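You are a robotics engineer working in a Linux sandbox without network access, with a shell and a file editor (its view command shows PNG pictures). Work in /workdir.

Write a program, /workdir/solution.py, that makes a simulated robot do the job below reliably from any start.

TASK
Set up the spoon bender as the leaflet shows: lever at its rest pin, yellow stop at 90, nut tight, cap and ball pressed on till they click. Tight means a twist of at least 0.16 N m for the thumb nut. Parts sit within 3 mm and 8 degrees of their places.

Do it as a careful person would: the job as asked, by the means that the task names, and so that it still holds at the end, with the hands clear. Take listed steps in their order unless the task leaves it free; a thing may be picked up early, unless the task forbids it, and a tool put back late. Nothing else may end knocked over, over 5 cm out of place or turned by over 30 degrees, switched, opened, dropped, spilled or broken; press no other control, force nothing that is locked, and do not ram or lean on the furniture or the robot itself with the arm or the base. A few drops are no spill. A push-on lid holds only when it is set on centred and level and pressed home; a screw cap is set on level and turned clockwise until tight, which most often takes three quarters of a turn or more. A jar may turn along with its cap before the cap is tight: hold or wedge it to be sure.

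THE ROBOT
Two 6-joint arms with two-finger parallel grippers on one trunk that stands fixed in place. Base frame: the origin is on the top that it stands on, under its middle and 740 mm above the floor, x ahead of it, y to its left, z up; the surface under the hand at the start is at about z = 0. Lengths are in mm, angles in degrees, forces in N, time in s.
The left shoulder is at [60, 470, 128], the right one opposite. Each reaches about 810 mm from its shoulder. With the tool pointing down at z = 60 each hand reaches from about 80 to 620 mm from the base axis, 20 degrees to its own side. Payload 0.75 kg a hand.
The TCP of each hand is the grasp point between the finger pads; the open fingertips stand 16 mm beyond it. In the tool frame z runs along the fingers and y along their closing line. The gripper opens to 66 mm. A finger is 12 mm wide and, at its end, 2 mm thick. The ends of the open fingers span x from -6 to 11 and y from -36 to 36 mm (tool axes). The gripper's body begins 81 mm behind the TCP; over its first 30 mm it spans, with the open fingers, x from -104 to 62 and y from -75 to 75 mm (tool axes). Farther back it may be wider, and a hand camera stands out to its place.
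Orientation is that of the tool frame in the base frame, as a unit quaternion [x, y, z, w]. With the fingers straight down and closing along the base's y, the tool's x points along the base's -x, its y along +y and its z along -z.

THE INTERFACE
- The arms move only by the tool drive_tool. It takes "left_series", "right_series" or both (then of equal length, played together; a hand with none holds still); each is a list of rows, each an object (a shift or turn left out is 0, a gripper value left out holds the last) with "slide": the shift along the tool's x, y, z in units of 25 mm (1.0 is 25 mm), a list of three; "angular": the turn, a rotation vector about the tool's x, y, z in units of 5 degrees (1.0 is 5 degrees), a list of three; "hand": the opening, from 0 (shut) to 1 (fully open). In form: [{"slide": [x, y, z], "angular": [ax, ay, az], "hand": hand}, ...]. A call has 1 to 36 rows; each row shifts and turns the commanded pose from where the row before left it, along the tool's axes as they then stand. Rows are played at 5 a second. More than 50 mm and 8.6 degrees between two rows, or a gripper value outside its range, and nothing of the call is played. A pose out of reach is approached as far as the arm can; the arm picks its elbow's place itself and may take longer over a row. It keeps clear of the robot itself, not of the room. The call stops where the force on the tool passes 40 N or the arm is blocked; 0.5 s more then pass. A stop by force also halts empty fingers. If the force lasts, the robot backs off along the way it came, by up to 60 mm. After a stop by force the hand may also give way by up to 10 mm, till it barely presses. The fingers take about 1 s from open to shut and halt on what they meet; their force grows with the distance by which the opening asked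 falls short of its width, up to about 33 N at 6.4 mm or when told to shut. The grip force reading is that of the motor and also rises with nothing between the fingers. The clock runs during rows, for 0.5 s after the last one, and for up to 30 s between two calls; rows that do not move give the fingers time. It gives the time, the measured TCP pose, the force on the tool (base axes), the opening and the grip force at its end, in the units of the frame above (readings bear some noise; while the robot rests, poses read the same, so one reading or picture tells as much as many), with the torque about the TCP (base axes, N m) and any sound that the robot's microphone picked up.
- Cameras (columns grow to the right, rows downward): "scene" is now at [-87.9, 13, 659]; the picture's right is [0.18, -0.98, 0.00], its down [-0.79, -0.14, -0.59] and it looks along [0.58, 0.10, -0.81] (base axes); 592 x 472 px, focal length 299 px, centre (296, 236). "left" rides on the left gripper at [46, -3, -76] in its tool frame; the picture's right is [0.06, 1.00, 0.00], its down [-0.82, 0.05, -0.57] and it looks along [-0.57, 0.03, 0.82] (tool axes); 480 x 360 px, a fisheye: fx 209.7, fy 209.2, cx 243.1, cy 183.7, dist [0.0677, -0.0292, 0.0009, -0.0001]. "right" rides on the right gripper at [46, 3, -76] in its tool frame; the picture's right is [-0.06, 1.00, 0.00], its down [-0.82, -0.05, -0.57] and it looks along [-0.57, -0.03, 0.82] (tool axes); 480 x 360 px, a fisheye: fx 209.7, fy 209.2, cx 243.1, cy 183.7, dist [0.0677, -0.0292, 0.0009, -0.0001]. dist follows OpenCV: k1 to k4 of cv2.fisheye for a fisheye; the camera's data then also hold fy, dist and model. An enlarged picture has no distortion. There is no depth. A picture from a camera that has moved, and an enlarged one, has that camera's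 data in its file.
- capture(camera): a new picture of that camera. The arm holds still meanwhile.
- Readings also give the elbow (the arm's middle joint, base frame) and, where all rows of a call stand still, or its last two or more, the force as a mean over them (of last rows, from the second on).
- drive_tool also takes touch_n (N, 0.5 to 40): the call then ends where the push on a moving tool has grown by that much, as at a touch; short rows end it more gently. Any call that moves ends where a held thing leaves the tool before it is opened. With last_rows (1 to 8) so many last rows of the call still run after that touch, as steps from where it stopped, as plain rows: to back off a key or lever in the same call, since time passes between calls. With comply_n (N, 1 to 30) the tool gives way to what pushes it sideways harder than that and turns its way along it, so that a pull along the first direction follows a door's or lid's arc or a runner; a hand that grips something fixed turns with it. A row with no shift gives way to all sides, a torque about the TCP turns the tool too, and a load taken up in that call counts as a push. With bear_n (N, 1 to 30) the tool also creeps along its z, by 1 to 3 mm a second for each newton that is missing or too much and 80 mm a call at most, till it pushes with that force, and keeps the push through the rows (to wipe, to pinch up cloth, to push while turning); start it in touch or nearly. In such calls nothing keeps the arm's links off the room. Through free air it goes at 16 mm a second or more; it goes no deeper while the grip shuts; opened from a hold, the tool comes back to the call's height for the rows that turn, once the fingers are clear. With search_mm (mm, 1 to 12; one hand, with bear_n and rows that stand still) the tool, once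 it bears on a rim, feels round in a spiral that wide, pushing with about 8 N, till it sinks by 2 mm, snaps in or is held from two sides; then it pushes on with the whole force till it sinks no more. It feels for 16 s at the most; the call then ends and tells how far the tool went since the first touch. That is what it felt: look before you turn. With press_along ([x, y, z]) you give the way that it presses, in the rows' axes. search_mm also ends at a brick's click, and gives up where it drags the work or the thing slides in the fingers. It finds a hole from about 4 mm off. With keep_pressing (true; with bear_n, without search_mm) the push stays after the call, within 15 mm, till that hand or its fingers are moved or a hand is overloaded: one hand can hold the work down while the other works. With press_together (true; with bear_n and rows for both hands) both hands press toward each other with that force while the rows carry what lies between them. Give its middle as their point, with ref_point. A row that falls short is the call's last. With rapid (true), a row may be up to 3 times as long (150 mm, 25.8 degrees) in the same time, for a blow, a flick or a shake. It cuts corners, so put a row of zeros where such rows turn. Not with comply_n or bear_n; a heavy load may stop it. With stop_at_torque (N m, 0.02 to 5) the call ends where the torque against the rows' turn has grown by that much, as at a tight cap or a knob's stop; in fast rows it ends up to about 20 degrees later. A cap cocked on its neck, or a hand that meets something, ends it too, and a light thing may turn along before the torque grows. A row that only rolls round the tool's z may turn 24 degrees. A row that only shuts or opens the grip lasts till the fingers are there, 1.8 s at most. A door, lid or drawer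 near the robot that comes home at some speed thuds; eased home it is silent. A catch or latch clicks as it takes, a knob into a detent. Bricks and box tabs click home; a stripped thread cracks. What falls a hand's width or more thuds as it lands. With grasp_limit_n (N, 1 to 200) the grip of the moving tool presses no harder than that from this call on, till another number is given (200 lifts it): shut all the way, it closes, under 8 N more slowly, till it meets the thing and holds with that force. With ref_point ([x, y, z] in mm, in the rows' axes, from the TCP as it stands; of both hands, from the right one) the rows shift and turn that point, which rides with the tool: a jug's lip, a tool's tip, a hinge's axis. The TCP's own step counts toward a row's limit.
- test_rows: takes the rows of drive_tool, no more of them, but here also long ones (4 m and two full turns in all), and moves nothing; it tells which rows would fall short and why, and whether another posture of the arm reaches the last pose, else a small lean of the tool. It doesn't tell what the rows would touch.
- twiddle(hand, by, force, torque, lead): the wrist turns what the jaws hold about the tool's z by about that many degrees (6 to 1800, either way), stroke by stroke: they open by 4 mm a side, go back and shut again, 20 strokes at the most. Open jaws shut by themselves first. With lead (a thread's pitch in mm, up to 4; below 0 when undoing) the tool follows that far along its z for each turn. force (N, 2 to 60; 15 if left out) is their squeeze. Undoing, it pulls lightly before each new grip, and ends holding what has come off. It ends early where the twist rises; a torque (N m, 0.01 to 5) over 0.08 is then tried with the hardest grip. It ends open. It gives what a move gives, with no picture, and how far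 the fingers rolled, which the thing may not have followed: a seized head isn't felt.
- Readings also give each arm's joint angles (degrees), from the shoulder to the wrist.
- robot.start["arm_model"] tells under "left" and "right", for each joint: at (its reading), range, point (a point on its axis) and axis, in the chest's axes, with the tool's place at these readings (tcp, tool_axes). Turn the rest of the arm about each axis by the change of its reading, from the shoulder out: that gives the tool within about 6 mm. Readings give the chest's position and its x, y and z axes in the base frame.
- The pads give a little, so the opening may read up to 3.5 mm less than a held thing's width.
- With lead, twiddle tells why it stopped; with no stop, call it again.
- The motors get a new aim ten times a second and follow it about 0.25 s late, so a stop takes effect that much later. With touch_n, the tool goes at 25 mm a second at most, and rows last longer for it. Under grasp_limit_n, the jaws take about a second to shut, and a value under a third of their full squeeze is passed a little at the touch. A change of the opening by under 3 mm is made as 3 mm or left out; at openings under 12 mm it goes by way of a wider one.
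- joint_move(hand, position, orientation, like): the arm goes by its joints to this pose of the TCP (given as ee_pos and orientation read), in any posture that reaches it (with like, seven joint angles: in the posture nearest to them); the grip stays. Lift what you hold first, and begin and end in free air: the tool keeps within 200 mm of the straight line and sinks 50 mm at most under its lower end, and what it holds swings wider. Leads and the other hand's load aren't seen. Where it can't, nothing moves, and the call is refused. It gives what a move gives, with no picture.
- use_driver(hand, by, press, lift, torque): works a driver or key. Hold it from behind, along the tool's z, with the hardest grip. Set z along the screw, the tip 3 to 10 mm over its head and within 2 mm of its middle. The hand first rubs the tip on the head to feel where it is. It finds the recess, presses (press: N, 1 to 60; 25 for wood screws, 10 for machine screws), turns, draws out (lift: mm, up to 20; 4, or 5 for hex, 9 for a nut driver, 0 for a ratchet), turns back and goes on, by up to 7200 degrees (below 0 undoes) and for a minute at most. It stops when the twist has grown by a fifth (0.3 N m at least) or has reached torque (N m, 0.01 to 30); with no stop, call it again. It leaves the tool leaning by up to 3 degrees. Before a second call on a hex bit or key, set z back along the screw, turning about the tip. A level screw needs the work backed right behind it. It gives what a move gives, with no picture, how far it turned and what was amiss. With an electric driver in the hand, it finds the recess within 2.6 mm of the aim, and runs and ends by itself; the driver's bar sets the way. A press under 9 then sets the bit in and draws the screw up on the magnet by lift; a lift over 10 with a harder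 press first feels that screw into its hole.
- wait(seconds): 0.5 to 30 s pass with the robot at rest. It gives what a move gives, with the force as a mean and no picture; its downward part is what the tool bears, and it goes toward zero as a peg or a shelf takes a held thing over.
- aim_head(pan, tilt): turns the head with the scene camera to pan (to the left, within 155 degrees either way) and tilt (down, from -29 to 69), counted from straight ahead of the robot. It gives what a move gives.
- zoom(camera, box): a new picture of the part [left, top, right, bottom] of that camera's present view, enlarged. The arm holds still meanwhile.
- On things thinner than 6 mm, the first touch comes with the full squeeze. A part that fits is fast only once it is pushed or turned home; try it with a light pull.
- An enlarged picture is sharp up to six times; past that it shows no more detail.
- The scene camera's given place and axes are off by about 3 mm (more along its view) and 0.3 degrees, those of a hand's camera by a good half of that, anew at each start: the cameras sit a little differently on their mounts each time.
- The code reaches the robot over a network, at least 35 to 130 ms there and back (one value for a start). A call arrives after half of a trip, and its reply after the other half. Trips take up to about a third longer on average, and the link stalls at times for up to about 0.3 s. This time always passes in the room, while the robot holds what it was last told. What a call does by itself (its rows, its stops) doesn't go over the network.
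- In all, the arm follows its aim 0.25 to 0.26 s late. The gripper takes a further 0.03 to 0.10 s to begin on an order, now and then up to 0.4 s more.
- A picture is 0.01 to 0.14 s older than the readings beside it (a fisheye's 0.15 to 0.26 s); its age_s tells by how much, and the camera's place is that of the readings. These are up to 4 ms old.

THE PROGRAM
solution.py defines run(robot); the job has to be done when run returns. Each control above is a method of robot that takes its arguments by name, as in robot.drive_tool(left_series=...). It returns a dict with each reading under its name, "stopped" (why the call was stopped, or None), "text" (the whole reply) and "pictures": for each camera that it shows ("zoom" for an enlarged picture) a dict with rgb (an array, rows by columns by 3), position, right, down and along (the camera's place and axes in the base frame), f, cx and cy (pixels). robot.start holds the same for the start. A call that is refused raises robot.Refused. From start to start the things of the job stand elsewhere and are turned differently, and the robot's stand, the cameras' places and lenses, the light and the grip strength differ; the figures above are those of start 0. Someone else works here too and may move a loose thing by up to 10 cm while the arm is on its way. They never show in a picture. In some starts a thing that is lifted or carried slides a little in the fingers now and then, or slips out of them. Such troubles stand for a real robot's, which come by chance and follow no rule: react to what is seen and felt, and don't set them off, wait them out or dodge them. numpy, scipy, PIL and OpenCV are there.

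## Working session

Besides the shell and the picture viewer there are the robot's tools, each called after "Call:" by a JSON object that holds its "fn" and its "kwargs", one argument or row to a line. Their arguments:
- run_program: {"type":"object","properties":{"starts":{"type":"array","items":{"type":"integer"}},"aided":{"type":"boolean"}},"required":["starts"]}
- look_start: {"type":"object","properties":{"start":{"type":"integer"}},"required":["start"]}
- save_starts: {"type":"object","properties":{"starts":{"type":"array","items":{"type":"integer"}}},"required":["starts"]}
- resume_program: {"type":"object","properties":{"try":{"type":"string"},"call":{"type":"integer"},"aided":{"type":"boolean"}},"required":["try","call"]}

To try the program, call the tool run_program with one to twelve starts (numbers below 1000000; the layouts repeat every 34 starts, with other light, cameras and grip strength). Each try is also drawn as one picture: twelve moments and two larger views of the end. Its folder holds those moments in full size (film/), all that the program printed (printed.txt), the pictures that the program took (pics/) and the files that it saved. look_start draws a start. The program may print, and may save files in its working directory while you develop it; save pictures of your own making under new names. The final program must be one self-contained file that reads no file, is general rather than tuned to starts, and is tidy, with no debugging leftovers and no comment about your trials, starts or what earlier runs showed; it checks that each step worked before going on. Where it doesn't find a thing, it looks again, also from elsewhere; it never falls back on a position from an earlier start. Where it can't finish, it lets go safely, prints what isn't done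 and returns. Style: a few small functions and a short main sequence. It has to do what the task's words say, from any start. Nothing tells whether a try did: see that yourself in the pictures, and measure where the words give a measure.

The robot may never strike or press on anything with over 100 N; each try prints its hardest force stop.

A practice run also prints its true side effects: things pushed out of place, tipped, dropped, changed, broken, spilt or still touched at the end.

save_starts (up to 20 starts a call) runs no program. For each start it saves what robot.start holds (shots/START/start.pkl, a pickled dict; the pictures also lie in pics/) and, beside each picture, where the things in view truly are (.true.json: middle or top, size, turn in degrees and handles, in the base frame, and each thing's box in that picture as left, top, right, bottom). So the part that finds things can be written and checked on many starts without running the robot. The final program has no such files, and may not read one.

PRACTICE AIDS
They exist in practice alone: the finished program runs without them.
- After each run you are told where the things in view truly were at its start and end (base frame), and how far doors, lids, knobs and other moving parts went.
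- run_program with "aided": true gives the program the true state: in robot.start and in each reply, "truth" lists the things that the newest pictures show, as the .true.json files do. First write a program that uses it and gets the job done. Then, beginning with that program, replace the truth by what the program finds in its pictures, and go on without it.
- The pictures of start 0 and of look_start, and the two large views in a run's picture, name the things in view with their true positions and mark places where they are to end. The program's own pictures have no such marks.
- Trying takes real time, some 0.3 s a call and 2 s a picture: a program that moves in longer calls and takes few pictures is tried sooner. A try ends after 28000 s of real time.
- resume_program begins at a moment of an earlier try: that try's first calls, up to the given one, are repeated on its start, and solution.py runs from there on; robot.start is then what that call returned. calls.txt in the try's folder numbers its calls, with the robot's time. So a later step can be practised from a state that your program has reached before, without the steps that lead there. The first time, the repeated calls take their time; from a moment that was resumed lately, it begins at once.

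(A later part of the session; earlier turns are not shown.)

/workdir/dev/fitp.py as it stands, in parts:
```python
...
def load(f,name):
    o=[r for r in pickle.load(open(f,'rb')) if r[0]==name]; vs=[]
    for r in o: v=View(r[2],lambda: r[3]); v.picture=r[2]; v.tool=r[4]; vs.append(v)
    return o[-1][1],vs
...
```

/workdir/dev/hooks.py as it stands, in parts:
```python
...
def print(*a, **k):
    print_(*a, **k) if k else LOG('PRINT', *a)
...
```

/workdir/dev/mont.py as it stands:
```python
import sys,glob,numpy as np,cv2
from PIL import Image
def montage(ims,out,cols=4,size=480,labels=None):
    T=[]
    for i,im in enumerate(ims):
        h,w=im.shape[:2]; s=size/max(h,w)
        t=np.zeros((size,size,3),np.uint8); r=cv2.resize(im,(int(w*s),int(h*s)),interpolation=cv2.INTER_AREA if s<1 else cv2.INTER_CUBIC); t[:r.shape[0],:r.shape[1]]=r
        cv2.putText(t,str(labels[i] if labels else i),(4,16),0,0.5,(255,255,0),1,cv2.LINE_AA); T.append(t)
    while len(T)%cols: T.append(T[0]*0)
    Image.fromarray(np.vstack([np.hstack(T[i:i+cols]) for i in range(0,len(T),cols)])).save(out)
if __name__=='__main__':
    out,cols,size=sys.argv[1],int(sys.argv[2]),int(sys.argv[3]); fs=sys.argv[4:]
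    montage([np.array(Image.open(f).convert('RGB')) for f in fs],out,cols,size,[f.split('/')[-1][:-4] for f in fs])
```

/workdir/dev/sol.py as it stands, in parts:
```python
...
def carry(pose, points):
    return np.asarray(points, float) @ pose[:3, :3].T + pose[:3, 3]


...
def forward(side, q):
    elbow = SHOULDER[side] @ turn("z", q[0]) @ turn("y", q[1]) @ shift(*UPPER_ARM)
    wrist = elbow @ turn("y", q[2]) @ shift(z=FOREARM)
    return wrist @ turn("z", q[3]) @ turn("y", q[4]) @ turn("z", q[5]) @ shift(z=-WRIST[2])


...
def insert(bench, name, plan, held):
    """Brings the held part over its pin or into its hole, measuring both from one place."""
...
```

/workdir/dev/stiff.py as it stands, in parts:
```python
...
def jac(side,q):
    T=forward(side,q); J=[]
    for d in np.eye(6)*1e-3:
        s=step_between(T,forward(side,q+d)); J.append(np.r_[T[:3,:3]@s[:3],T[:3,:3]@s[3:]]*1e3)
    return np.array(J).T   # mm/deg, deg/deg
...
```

```bash
cd /workdir; cat > /tmp/s.py <<'E'
import sys; sys.path.insert(0,'/workdir/dev')
from stiff import *
D=pickle.load(open('runs/024_start2/drives.pkl','rb'))
for d in D:
    if d['side']!='left': continue
    J=jac('left',d['q']); tau=J[:3].T@np.array(d['F'])/1000*180/np.pi+J[3:].T@np.array(d['T'])
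    print(d['n'],d['rows'],(d['aim']-d['q']).round(2),tau.round(2),d['q'][1:3].round(),'S' if d['stop'] else '')
E
python3 /tmp/s.py
```

```text
1 2 [ 0.02 -0.94 -0.79  0.25  0.18  0.86] [ 0.22  0.39 -0.27  0.06 -0.43 -0.03] [-2. 97.] 
2 27 [-0.   -1.47  1.39  0.21 -0.64  0.6 ] [ 0.23 -0.87 -0.98  0.07 -0.4  -0.02] [36. 63.] 
4 2 [-0.01 -1.64  1.34  0.21 -1.08  0.6 ] [-0.27  0.22  1.43 -0.09  1.12 -0.04] [37. 63.] 
5 2 [-0.55 -2.63  0.9   0.56 -0.49 -0.01] [ 0.18 -0.06 -1.84  0.1  -1.55  0.07] [35. 67.] 
6 2 [-0.39 -2.29  1.4   0.6  -0.94  0.13] [ 0.25 -0.91 -1.92  0.02 -1.16  0.03] [35. 68.] 
7 2 [ 0.15 -1.2   1.06  0.56 -0.6   0.53] [-0.6  -1.44 -0.99 -0.33 -0.12 -0.07] [35. 69.] 
8 3 [ 0.2  -1.12  0.93  0.54 -0.5   0.52] [-0.63 -1.55 -1.19 -0.36 -0.23 -0.08] [36. 71.] 
9 2 [ 0.29 -1.12  0.9   0.53 -0.51  0.56] [-0.08 -0.73 -0.21 -0.11  0.21 -0.08] [37. 71.] 
10 2 [ 0.3  -1.12  1.    0.52 -0.6   0.6 ] [ 0.11 -0.97 -0.95 -0.08 -0.3  -0.08] [37. 71.] 
11 2 [ 0.22 -1.13  0.96  0.51 -0.73  0.49] [-0.46 -0.72  0.05 -0.21  0.42 -0.05] [38. 72.] 
12 2 [ 0.17 -1.04  1.04  0.5  -0.65  0.48] [-0.24 -0.93 -0.53 -0.17  0.02 -0.08] [38. 72.] 
13 2 [ 0.08 -1.07  1.08  0.5  -0.69  0.47] [-0.11 -0.7  -0.42 -0.09 -0.   -0.06] [38. 72.] 
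14 2 [ 0.11 -1.13  1.05  0.46 -0.8   0.48] [-0.62 -1.68 -0.55 -0.29  0.27  0.  ] [38. 72.] 
15 6 [ 0.09 -2.84  0.37  0.51 -0.67 -0.01] [-0.17  1.51  0.8  -0.06 -0.1   0.02] [36. 68.] 
17 15 [-0.08 -2.08  0.5   0.2   0.07  0.54] [ 0.28 -0.05 -1.56  0.21 -1.02  0.09] [-2. 98.] 
18 20 [ 0.22 -0.88  0.17  0.53 -0.12  0.62] [ 0.17 -0.71 -0.5  -0.07  0.03 -0.1 ] [14. 88.] 
22 2 [-0.26 -1.79 -0.2   0.15  0.24  0.12] [-0.1  -0.36 -2.08 -0.   -1.27  0.1 ] [14. 89.] 
23 2 [-0.07 -1.29  0.11  0.36 -0.32  0.32] [-0.25 -0.2  -1.14 -0.09 -0.67  0.04] [14. 90.] 
24 2 [ 0.19 -0.57  0.01  0.49 -0.04  0.48] [-0.4  -0.74 -0.84 -0.34 -0.22 -0.1 ] [14. 91.] 
25 3 [ 0.31 -0.49 -0.05  0.45  0.02  0.56] [-0.16 -0.92 -0.93 -0.2  -0.16 -0.09] [15. 93.] 
26 2 [ 0.34 -0.61 -0.08  0.4  -0.02  0.54] [-0.3  -0.75 -0.43 -0.22  0.13 -0.07] [16. 93.] 
27 2 [ 0.36 -0.52 -0.16  0.38  0.07  0.62] [-0.47 -0.6  -0.59 -0.3  -0.09 -0.07] [16. 93.] 
28 2 [ 0.39 -0.21  0.59  0.44 -0.61  0.65] [-0.39 -5.07 -3.23 -0.33  0.22 -0.07] [16. 93.] 
29 2 [ 0.4   0.55  0.8   0.68 -0.24  0.65] [-1.15 -7.19 -5.08 -0.72 -0.17 -0.06] [16. 94.] 
30 2 [ 0.  -0.9 -0.5  0.   0.   0. ] [ 0.05 -3.96 -4.86 -0.07 -1.64 -0.01] [16. 95.] 
31 2 [ 0.   -0.09 -0.16 -0.02 -0.5   0.01] [ 0.15 -7.32 -5.43 -0.14 -0.53 -0.03] [15. 96.] 
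32 2 [ 0.   -0.85 -0.56 -0.01  0.08 -0.12] [ 0.2  -4.94 -5.2  -0.08 -1.5  -0.03] [15. 96.] 
33 2 [-0.01 -1.19 -1.29  0.09 -0.41 -0.3 ] [-0.15 -0.91 -0.83 -0.14 -0.19 -0.08] [16. 96.] 
34 6 [-0.01 -2.46 -2.07  0.27 -0.3  -0.97] [ 0.12  1.07  0.26  0.05 -0.41  0.08] [14. 89.] 
37 2 [ 0.02 -2.39 -1.98 -0.06 -0.49 -0.46] [ 0.2   1.19  0.84  0.2  -0.01  0.07] [14. 89.] 
38 3 [-0.23 -2.41 -1.89  0.03 -0.51 -0.58] [ 0.45  1.4   1.07  0.35 -0.02  0.09] [13. 86.] 
39 2 [ 0.22 -1.14 -1.28  0.12 -0.57 -0.11] [-0.01 -0.96 -0.99 -0.05 -0.19 -0.08] [13. 88.] 
40 3 [ 0.44 -1.23 -1.23  0.2  -0.71 -0.07] [ 0.11 -0.66 -0.21 -0.07  0.16 -0.09] [15. 89.] 
41 2 [ 0.39 -1.08 -1.41  0.16 -0.7  -0.08] [-0.27 -0.8  -0.46 -0.21  0.1  -0.07] [16. 89.] 
42 2 [ 0.4  -1.04 -1.6   0.16 -0.71 -0.06] [-0.33 -0.55 -0.38 -0.27  0.03 -0.09] [16. 89.] 
43 2 [ 0.44 -1.25 -1.54  0.16 -0.66 -0.07] [-0.28 -0.41  0.64 -0.18  0.71 -0.07] [17. 89.] 
44 2 [ 0.27 -1.09 -1.05  0.04 -0.9  -0.02] [ 0.3  -2.2  -1.51  0.01  0.03 -0.09] [17. 89.] 
45 2 [ 0.19 -0.88 -0.66 -0.08 -1.02  0.03] [-0.23 -4.94 -3.44 -0.26 -0.01 -0.07] [17. 90.] 
46 2 [ 0.01 -0.65 -0.29 -0.1  -0.93 -0.06] [ 0.43 -5.9  -4.74 -0.02 -0.55 -0.09] [17. 90.] 
47 2 [-0.03 -0.26 -0.14 -0.14 -0.81 -0.04] [ 0.47 -7.2  -4.98  0.01 -0.13 -0.08] [17. 90.] 
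48 2 [-0.21 -0.94 -0.53 -0.16  0.08 -0.03] [ 0.87 -4.01 -3.96  0.25 -1.05 -0.04] [17. 90.] 
49 4 [-0.16 -2.53 -2.2   0.06 -0.21 -0.47] [ 0.06  1.64  0.81  0.14 -0.29  0.1 ] [17. 86.] 
50 2 [-0.08 -2.46 -1.73 -0.06 -0.69 -0.29] [0.05 1.   0.91 0.07 0.12 0.06] [17. 86.] 
53 7 [-0.29 -2.45 -0.51 -0.08 -0.69 -0.48] [-0.11  0.24 -1.26 -0.02 -1.07  0.06] [-2. 97.] 
54 16 [ 1.57 -1.93  0.98 -1.89 -1.63  1.18] [-0.13 -0.22 -1.4  -0.23 -0.76 -0.15] [-21. 107.] 
55 2 [ 1.49 -1.71  0.72 -1.82 -1.5   1.05] [-0.04  0.02 -1.21 -0.08 -0.66 -0.06] [-21. 107.] 
56 21 [ 0.04 -1.62 -1.04 -0.26 -0.38 -0.22] [-0.28 -0.94 -0.79 -0.19 -0.18 -0.07] [28. 74.] 
57 3 [-0.16 -1.73 -1.88  0.02 -0.   -0.61] [ 0.5  -0.55 -1.19  0.13 -0.64  0.03] [28. 76.] 
58 2 [ 0.32 -1.31 -1.49  0.   -0.34 -0.35] [-0.32 -1.39 -0.86 -0.3   0.03 -0.14] [29. 76.] 
59 2 [ 0.56 -1.47 -1.37 -0.3  -0.33  0.17] [-0.23 -0.79 -0.75 -0.18 -0.18 -0.08] [31. 77.] 
60 2 [ 0.62 -1.34 -1.5  -0.35 -0.32  0.14] [-0.43 -0.95 -0.64 -0.26 -0.03 -0.09] [31. 78.] 
61 2 [ 0.65 -1.35 -1.58 -0.37 -0.24  0.23] [-0.32 -1.25 -1.08 -0.26 -0.25 -0.08] [32. 78.] 
62 2 [ 0.69 -1.25 -1.87 -0.38 -0.03  0.25] [-0.05 -1.04 -0.75 -0.17 -0.06 -0.1 ] [32. 79.] 
63 2 [ 0.69 -1.1  -1.6  -0.4  -0.48  0.28] [-0.74 -3.42 -1.3  -0.35  0.59 -0.07] [32. 79.] 
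64 2 [ 0.66 -0.84 -1.46 -0.34 -0.77  0.23] [-0.46 -5.36 -2.88 -0.3   0.35 -0.13] [32. 79.] 
65 2 [ 0.62 -0.6  -1.26 -0.25 -1.13  0.17] [-0.01 -7.32 -3.44 -0.17  0.88 -0.12] [32. 79.] 
66 2 [ 0.6  -0.39 -1.02 -0.21 -1.56  0.19] [-0.65 -8.08 -2.94 -0.4   1.63 -0.1 ] [32. 79.] 
67 2 [ 0.59 -0.02 -1.05 -0.21 -1.68  0.15] [-0.37 -9.09 -3.5  -0.31  1.72 -0.1 ] [31. 79.] 
68 2 [ 0.59  0.29 -0.98 -0.22 -1.89  0.18] [ -0.1  -10.54  -4.13  -0.23   1.9   -0.12] [31. 79.] 
69 2 [ 0.57  0.68 -1.05 -0.18 -1.98  0.16] [ -0.58 -11.99  -4.5   -0.47   2.3   -0.13] [31. 80.] 
70 2 [ 0.57  0.94 -0.89 -0.18 -2.32  0.05] [  0.07 -13.14  -5.    -0.25   2.46  -0.16] [31. 80.] 
71 2 [ 0.57  0.72 -1.13 -0.16 -1.87  0.02] [ -0.34 -12.03  -4.18  -0.29   2.52  -0.09] [31. 80.] 
72 2 [ 0.55  0.52 -1.37 -0.13 -1.42 -0.02] [ -0.36 -10.02  -3.46  -0.28   2.11  -0.06] [31. 80.] 
73 2 [ 0.55  0.27 -1.54 -0.11 -1.07 -0.05] [-0.67 -7.54 -1.52 -0.36  2.31 -0.06] [31. 80.] 
74 2 [ 0.55 -0.03 -1.62 -0.08 -0.82 -0.08] [-0.65 -5.75 -1.1  -0.32  1.79 -0.04] [31. 79.] 
75 2 [ 0.56 -0.31 -1.75 -0.1  -0.54 -0.16] [-1.12 -4.81 -0.89 -0.43  1.52  0.02] [31. 79.] 
76 2 [ 0.56 -0.57 -1.92 -0.08 -0.21 -0.2 ] [-0.57 -3.6  -0.51 -0.27  1.23 -0.03] [31. 79.] 
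77 2 [ 0.55 -1.05 -1.69 -0.06 -0.33 -0.22] [-0.75 -2.18  0.21 -0.27  1.15 -0.03] [32. 79.] 
78 2 [ 0.55 -1.25 -1.95 -0.05  0.08 -0.26] [-0.63 -0.93 -0.09 -0.3   0.28 -0.02] [32. 79.] 
79 7 [ 0.45 -3.13 -1.94 -0.11 -0.44 -0.76] [ 0.    1.17  0.47  0.07 -0.24  0.05] [31. 71.] 
80 12 [-0.04 -2.79 -0.35 -0.04 -0.73 -0.52] [ 0.25  0.15 -1.57  0.13 -1.11  0.08] [-2. 96.] 
81 2 [-0.03 -2.77 -0.37 -0.03 -0.75 -0.52] [ 0.3  -0.18 -1.46  0.19 -0.88  0.08] [-2. 96.] 
82 10 [ 0.34 -1.57 -0.9  -0.71 -0.63 -0.  ] [-0.22 -0.87 -0.86 -0.1  -0.09 -0.03] [11. 97.] 
83 3 [-0.34 -1.56 -0.87 -0.92 -0.53 -0.36] [ 0.24 -0.92 -0.68  0.2   0.01  0.07] [14. 99.] 
84 2 [-0.3  -1.5  -0.73 -0.82 -0.73 -0.04] [ 0.43 -0.85 -0.89  0.2  -0.17  0.02] [ 15. 101.] 
85 2 [ 0.1  -1.53 -0.76 -0.71 -0.67  0.44] [-0.38 -0.86 -0.73 -0.23 -0.05 -0.09] [ 16. 101.] 
86 2 [ 0.32 -1.4  -0.87 -0.69 -0.69  0.49] [ 0.07 -0.91 -0.82 -0.04 -0.09 -0.09] [ 16. 102.] 
87 2 [ 0.38 -1.38 -0.97 -0.75 -0.63  0.62] [-0.37 -0.97 -0.91 -0.22 -0.12 -0.05] [ 17. 102.] 
88 2 [ 0.44 -1.29 -1.   -0.77 -0.68  0.56] [-0.17 -0.93 -0.83 -0.12 -0.1  -0.04] [ 17. 102.] 
89 2 [ 0.46 -1.24 -0.86 -0.79 -0.88  0.61] [-0.11 -2.73 -1.86 -0.17  0.02 -0.08] [ 17. 103.] 
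90 2 [ 0.41 -0.95 -0.67 -0.72 -1.3   0.56] [-0.42 -4.25 -2.93 -0.32  0.   -0.06] [ 17. 103.] 
91 2 [ 0.4  -0.52 -0.67 -0.71 -1.49  0.59] [-0.41 -5.71 -2.65 -0.32  0.97 -0.09] [ 17. 103.] 
92 2 [ 0.4  -0.16 -0.57 -0.74 -1.79  0.58] [-0.17 -6.89 -2.81 -0.19  1.43 -0.09] [ 17. 103.] 
93 2 [ 0.38  0.22 -0.5  -0.72 -2.08  0.61] [-0.34 -8.84 -3.68 -0.41  1.79 -0.13] [ 17. 103.] 
94 2 [ 0.37  0.54 -0.33 -0.73 -2.5   0.65] [ -0.12 -10.65  -4.04  -0.24   2.42  -0.1 ] [ 17. 103.] 
95 2 [ 0.36  0.86 -0.19 -0.73 -2.89  0.63] [ -0.02 -12.84  -4.65  -0.25   3.06  -0.12] [ 17. 103.] 
96 2 [ 0.  -0.9 -0.5  0.   0.   0. ] [-0.42  0.42  0.75 -0.16  0.26 -0.04] [ 17. 103.] S
97 2 [-0.03 -1.14 -0.75  0.02  0.   -0.05] [-0.08  0.55  0.96 -0.    0.36 -0.01] [ 17. 103.] 
98 2 [-0.   -1.45 -0.8   0.03 -0.04 -0.12] [ 0.09  0.93  1.09  0.09  0.28 -0.01] [ 17. 103.] 
99 2 [-0.   -1.69 -0.85  0.05 -0.13 -0.16] [ 0.3   1.27  1.1   0.17  0.13 -0.04] [ 17. 103.] 
100 2 [-0.01 -1.67 -0.88  0.06 -0.11 -0.19] [ 0.01  0.83  0.3  -0.01 -0.23 -0.01] [ 16. 103.] 
101 2 [-0.02 -1.67 -0.87  0.11 -0.12 -0.23] [-0.21  1.43  1.07 -0.12  0.04 -0.04] [ 16. 103.] 
102 2 [-0.05 -1.68 -0.79  0.15 -0.26 -0.27] [-0.18  1.06  0.17 -0.1  -0.41 -0.  ] [ 16. 102.] 
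103 2 [-0.03 -1.66 -0.86  0.19 -0.18 -0.29] [-0.11  1.15  0.6  -0.03 -0.13  0.02] [ 16. 102.] 
104 2 [-0.06 -1.64 -0.95  0.19 -0.07 -0.33] [-0.1   1.24  0.64 -0.01 -0.16  0.04] [ 15. 102.] 
105 7 [-0.09 -1.72 -0.98  0.18  0.01 -0.47] [-0.08  0.98  0.77  0.03 -0.01  0.06] [12. 95.] 
106 6 [-0.26 -1.64  0.12 -0.13 -0.08 -0.25] [ 0.35 -0.03 -1.62  0.22 -1.15  0.03] [-2. 97.] 
```

```bash
cd /workdir; cat > /tmp/s.py <<'E'
import sys; sys.path.insert(0,'/workdir/dev')
from stiff import *
D=pickle.load(open('runs/024_start2/drives.pkl','rb'))
for d in D:
    if d['side']!='left' or not (24<=d['n']<=34 or 7<=d['n']<=14 or 40<=d['n']<=48): continue
    T=forward('left',d['q']+d['off'])
    print(d['n'],d['rows'],carry(T,[2.8,0,20]).round(2),T[:3,2].round(3),T[:3,1].round(2),d['F'],d['T'],d['w'])
E
python3 /tmp/s.py; shopt -s nullglob; python3 dev/mont.py view/m.png 3 480 runs/024_start2/v00[4-9]*.jpg
```

```text
7 2 [109.03 -44.53  41.79] [ 0.003 -0.019 -1.   ] [ 0.    1.   -0.02] [-1.2, -1.0, 2.8] [0.04, 0.03, 0.07] 29.1
8 3 [115.78 -43.42  24.98] [ 0.003 -0.019 -1.   ] [ 0.01  1.   -0.02] [-1.2, -1.6, 2.9] [0.04, 0.03, 0.08] 29.1
9 2 [117.75 -43.67  20.16] [ 0.002 -0.018 -1.   ] [ 0.01  1.   -0.02] [-0.4, 0.6, 1.7] [0.08, 0.02, 0.08] 29.1
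10 2 [118.71 -44.06  16.87] [ 0.002 -0.018 -1.   ] [ 0.01  1.   -0.02] [0.3, -1.8, 1.7] [0.06, 0.04, 0.08] 29.1
11 2 [119.36 -43.08   7.57] [ 0.002 -0.015 -1.   ] [ 0.01  1.   -0.01] [-1.2, 1.5, 1.9] [0.08, 0.01, 0.05] 29.1
12 2 [119.55 -44.31   2.49] [ 0.002 -0.019 -1.   ] [ 0.01  1.   -0.02] [-0.6, -0.3, 1.9] [0.06, 0.01, 0.08] 29.1
13 2 [119.85 -43.98   1.28] [ 0.002 -0.019 -1.   ] [ 0.01  1.   -0.02] [-0.3, -0.3, 1.4] [0.05, -0.01, 0.06] 29.1
14 2 [119.69 -43.31   0.59] [ 0.002 -0.015 -1.   ] [ 0.01  1.   -0.02] [-1.4, 1.4, 3.5] [-0.07, 0.03, 0.0] 16.9
24 2 [268.35  91.51 104.29] [ 0.012 -0.035 -0.999] [-1.    0.02 -0.01] [-0.4, -1.7, 1.8] [0.0, 0.06, 0.1] 16.9
25 3 [271.7   92.99  91.97] [ 0.013 -0.036 -0.999] [-1.    0.02 -0.01] [0.1, -1.3, 2.3] [0.05, 0.06, 0.08] 16.6
26 2 [274.42  93.44  86.93] [ 0.012 -0.032 -0.999] [-1.    0.02 -0.01] [-0.8, -0.3, 2.0] [0.07, 0.07, 0.06] 16.6
27 2 [274.82  93.04  84.46] [ 0.013 -0.034 -0.999] [-1.    0.02 -0.01] [-0.7, -1.3, 1.5] [0.04, 0.04, 0.07] 16.6
28 2 [275.33  91.32  81.52] [ 0.014 -0.04  -0.999] [-1.    0.02 -0.02] [-1.1, -0.2, 12.3] [0.17, 0.05, 0.06] 16.9
29 2 [275.94  88.51  79.48] [ 0.022 -0.062 -0.998] [-1.    0.02 -0.02] [-1.9, -2.3, 17.0] [0.14, 0.02, 0.05] 16.9
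30 2 [275.37  90.42  76.73] [ 0.028 -0.058 -0.998] [-1.    0.01 -0.03] [3.9, -6.6, 8.6] [0.02, -0.12, 0.02] 16.9
31 2 [275.4   90.47  76.45] [ 0.033 -0.068 -0.997] [-1.    0.02 -0.03] [1.0, -1.2, 16.9] [-0.02, -0.07, 0.04] 16.9
32 2 [275.39  90.46  76.53] [ 0.034 -0.069 -0.997] [-1.    0.02 -0.04] [3.5, -5.3, 10.8] [-0.07, -0.12, 0.04] 16.9
33 2 [271.99  95.84  70.09] [ 0.019 -0.046 -0.999] [-1.    0.02 -0.02] [-0.1, -0.9, 2.0] [-0.02, -0.04, 0.08] 28.9
34 6 [271.61  96.88 116.1 ] [ 0.003 -0.017 -1.   ] [-1.    0.02 -0.  ] [1.2, -1.2, -2.7] [-0.11, 0.02, -0.07] 28.9
40 3 [267.21  89.9  109.62] [ 0.005 -0.011 -1.   ] [-1.    0.02 -0.01] [-0.4, 0.8, 1.5] [-0.04, 0.03, 0.09] 0.0
41 2 [271.3   91.27 102.5 ] [ 0.004 -0.01  -1.   ] [-1.    0.02 -0.  ] [-0.8, -0.2, 2.0] [0.03, 0.04, 0.07] 0.0
42 2 [273.22  90.69  97.98] [ 0.003 -0.008 -1.   ] [-1.    0.02 -0.  ] [-0.8, -0.6, 1.4] [0.02, 0.06, 0.09] 0.0
43 2 [274.03  89.38  93.46] [ 0.002 -0.006 -1.   ] [-1.    0.02 -0.  ] [-2.3, 2.4, 1.2] [0.04, 0.05, 0.07] 0.0
44 2 [276.28  88.81  93.23] [ 0.007 -0.012 -1.   ] [-1.    0.02 -0.01] [0.6, 0.0, 5.3] [0.07, 0.05, 0.08] 0.0
45 2 [277.96  87.91  92.85] [ 0.013 -0.018 -1.   ] [-1.    0.01 -0.01] [-0.2, -1.0, 11.7] [0.12, 0.04, 0.06] 0.0
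46 2 [280.38  86.57  92.53] [ 0.019 -0.028 -0.999] [-1.    0.01 -0.02] [2.2, -2.2, 13.7] [0.09, 0.01, 0.09] 0.0
47 2 [281.44  85.53  92.34] [ 0.025 -0.038 -0.999] [-1.    0.01 -0.03] [1.1, -0.1, 16.7] [0.09, -0.01, 0.08] 0.0
48 2 [283.43  86.54  91.88] [ 0.027 -0.037 -0.999] [-1.    0.01 -0.03] [3.9, -2.9, 8.8] [-0.07, -0.09, 0.05] 0.0
```

View /workdir/view/m.png

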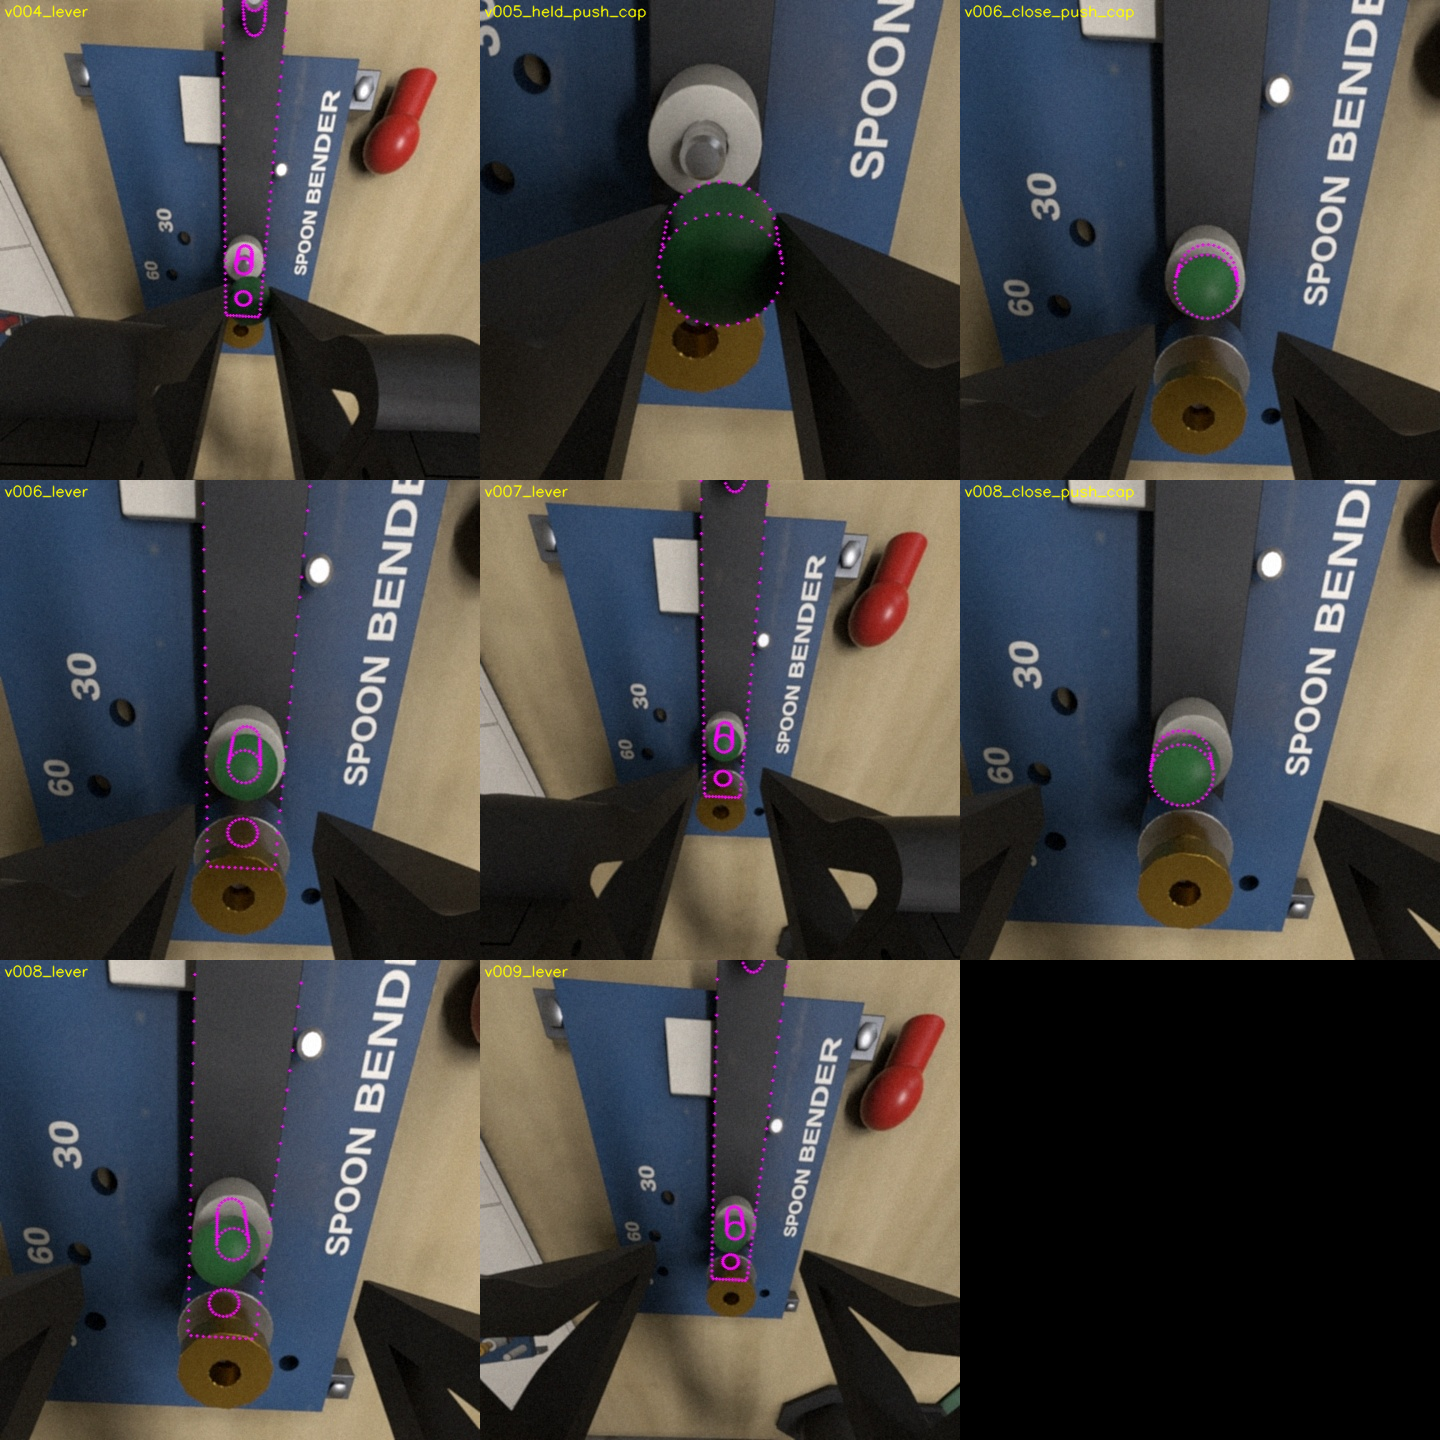

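```bash
cd /workdir; python3 - <<'E'
import pickle
s=pickle.load(open('shots/0/start.pkl','rb'))
m=s['arm_model']
for side in ('left','right'):
    a=m[side]
    js=a['joints'] if isinstance(a,dict) and 'joints' in a else a
    print(side,[ (j['range']) for j in js] if isinstance(js,list) else js)
E
grep -n "out of reach\|robot's body\|would meet" runs/023_start3/log.txt runs/023_start0/log.txt | cut -c1-260; sed -n '/forming die 0/,/thumb nut 0/p' runs/023_start3/log.txt | cut -c1-200; cat dev/plantest.py
```

```text
left {'at': [36.51, -8.09, 0.0, 81.75, 0.04, 107.38, 36.43], 'range': [[-175.0, 175.0], [-104.0, 70.0], [0.0, 0.0], [2.0, 178.0], [-175.0, 175.0], [-105.0, 126.0], [-175.0, 175.0]], 'point': [[60.0, 470.0, -48.0], [60.0, 470.0, 0.0], [60.0, 470.0, 0.0], [73.5, 460.0, 305.4], [227.7, 345.8, 361.7], [304.8, 288.7, 389.8], [303.3, 289.8, 285.1]], 'axis': [[0.0, 0.0, -1.0], [0.595, 0.8037, 0.0], [0.0, 0.0, 0.0], [0.595, 0.8037, 0.0], [-0.7713, 0.571, -0.2813], [0.5952, 0.8036, -0.0007], [0.0151, -0.0103, 0.9998]], 'slides': [False, False, False, False, False, False, False], 'tcp': [301.9, 290.8, 190.1], 'tool_axes': [[-0.9999, 0.0008, 0.0143], [0.001, 0.9999, 0.0103], [-0.0143, 0.0103, -0.9998]]}
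right {'at': [63.75, 45.52, 0.0, 14.89, 0.11, 120.62, 63.15], 'range': [[-175.0, 175.0], [-104.0, 70.0], [0.0, 0.0], [2.0, 178.0], [-175.0, 175.0], [-105.0, 126.0], [-175.0, 175.0]], 'point': [[60.0, -470.0, -48.0], [60.0, -470.0, 0.0], [60.0, -470.0, 0.0], [173.1, -240.6, 167.7], [250.0, -84.6, 266.5], [288.5, -6.6, 315.8], [287.5, -8.2, 211.1]], 'axis': [[0.0, 0.0, 1.0], [-0.8969, 0.4422, 0.0], [0.0, 0.0, 0.0], [-0.8969, 0.4422, 0.0], [0.3846, 0.78, 0.4937], [-0.8973, 0.4414, 0.0017], [-0.0095, -0.0155, -0.9998]], 'slides': [False, False, False, False, False, False, False], 'tcp': [286.7, -9.7, 116.1], 'tool_axes': [[-0.9999, -0.0106, 0.0089], [-0.0108, 0.9998, -0.0154], [-0.0087, -0.0155, -0.9998]]}
runs/023_start3/log.txt:35:   # 177 {'left hand out of reach, approached as far as the arm can': "row 1 (row 1: the arm would meet the robot's body; short by 9.0 mm and"}
runs/023_start3/log.txt:167:   # 615 {'right hand out of reach, approached as far as the arm can': 'row 4 (row 4: the arm is stretched; short by 13.0 mm and 0.0 degrees)'}
runs/023_start0/log.txt:194:   # 619 {'right hand out of reach, approached as far as the arm can': 'row 6 (row 6: the arm is stretched; short by 4.0 mm and 0.0 degrees)'}
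== forming die 0 t 255.1
 take left w 36 slant 0 tilt 0 to [326.93 177.99  48.  ] 0
  close v35 sup 0.86
  moved [ 5.65  1.81 -0.66] [-0.03  0.06  0.  ]
   # 177 {'left hand out of reach, approached as far as the arm can': "row 1 (row 1: the arm would meet the robot's body; short by 9.0 mm and"}
PRINT the fingers met something beside the forming die
state 179 forming die
== forming die 1 t 276.6
  close v36 sup 0.24
  seat [ 0.52 -0.04 -0.29  0.01 -0.02 -0.  ]
survey {'handle': (237, -71, 11, 81), 'cap': (368, -75, 0, 0), 'angle': (458, -50, -1, 0), 'nut': (247, 330, 0, 0), 'roller': (450, 116, 0, 0), 'die': (216, 430, 0, 0), 'stop': (565, -155, -1, 0)} 166
 take left w 36 slant 0 tilt 0 to [326.93 177.99  48.  ] 0
  close v40 sup 0.82
  moved [5.16 1.77 0.03] [-0.03  0.05  0.  ]
  held v41 sup 0.81 [ 1.47  0.61 20.49] [ 1.11  0.65  0.23 -0.03  0.55 -0.  ] w 35.5
  held v44 sup 0.76 [ 1.88  0.61 20.74] [-0.41  0.   -0.26  0.08  0.56  0.  ] w 35.5
  entry [ 0.46 -0.88 39.58] [ 0.42  0.65 -0.19]
  stuck [ 0.29 -1.32 -0.78] [-2.1, 0.6, 15.8] 35.5
  close v45 sup 0.80
  seat [ 0.13 -0.09 -0.28 -0.02 -0.08 -0.  ]
state 230 thumb nut
== thumb nut 0 t 338.7
import sys,time,pickle,glob
src=open('/workdir/dev/sol.py').read(); NOTE=lambda *a:None
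exec(src)
def LOAD(f):
    own, arms = pickle.load(open(f, 'rb')); b = Bench.__new__(Bench); vars(b).update(own); b.arms = {}; b.mistakes={n:[] for n in PARTS}
    b.solids = list(ROBOT_SOLIDS) + [(p, Box(lo, hi)) for p, lo, hi in own['solids']]
    for s, d in arms.items():
        a = b.arms[s] = Arm.__new__(Arm); vars(a).update(d)
    return b
if __name__=='__main__':
  b=LOAD(sys.argv[1]); name=sys.argv[2]; tilt=float(sys.argv[3])
  b.poses.pop(name,None); print('spot',free_spot(b,name))
  for xy in eval(sys.argv[4]):
    out=[]
    for yaw in range(0,360,90):
        b.poses[name]=shift(*xy)@resting(name,tilt,yaw); t=time.time(); s=''
        try:
            for k in range(5):
                p=plan_fitting(b,name,b.poses[name])
                if p: s+='F'; break
                p=plan_moving(b,name,b.poses[name])
                if not p: raise Trouble()
                s+='%s%d>%d,'%(p.arm.side[0],lean(-p.hold[:3,2])+.5,lean(p.goal[:3,2])+.5); b.poses[name]=p.goal
        except Trouble: s+='X'
        out.append(s+'(%ds)'%(time.time()-t))
    print(xy,*out)
```

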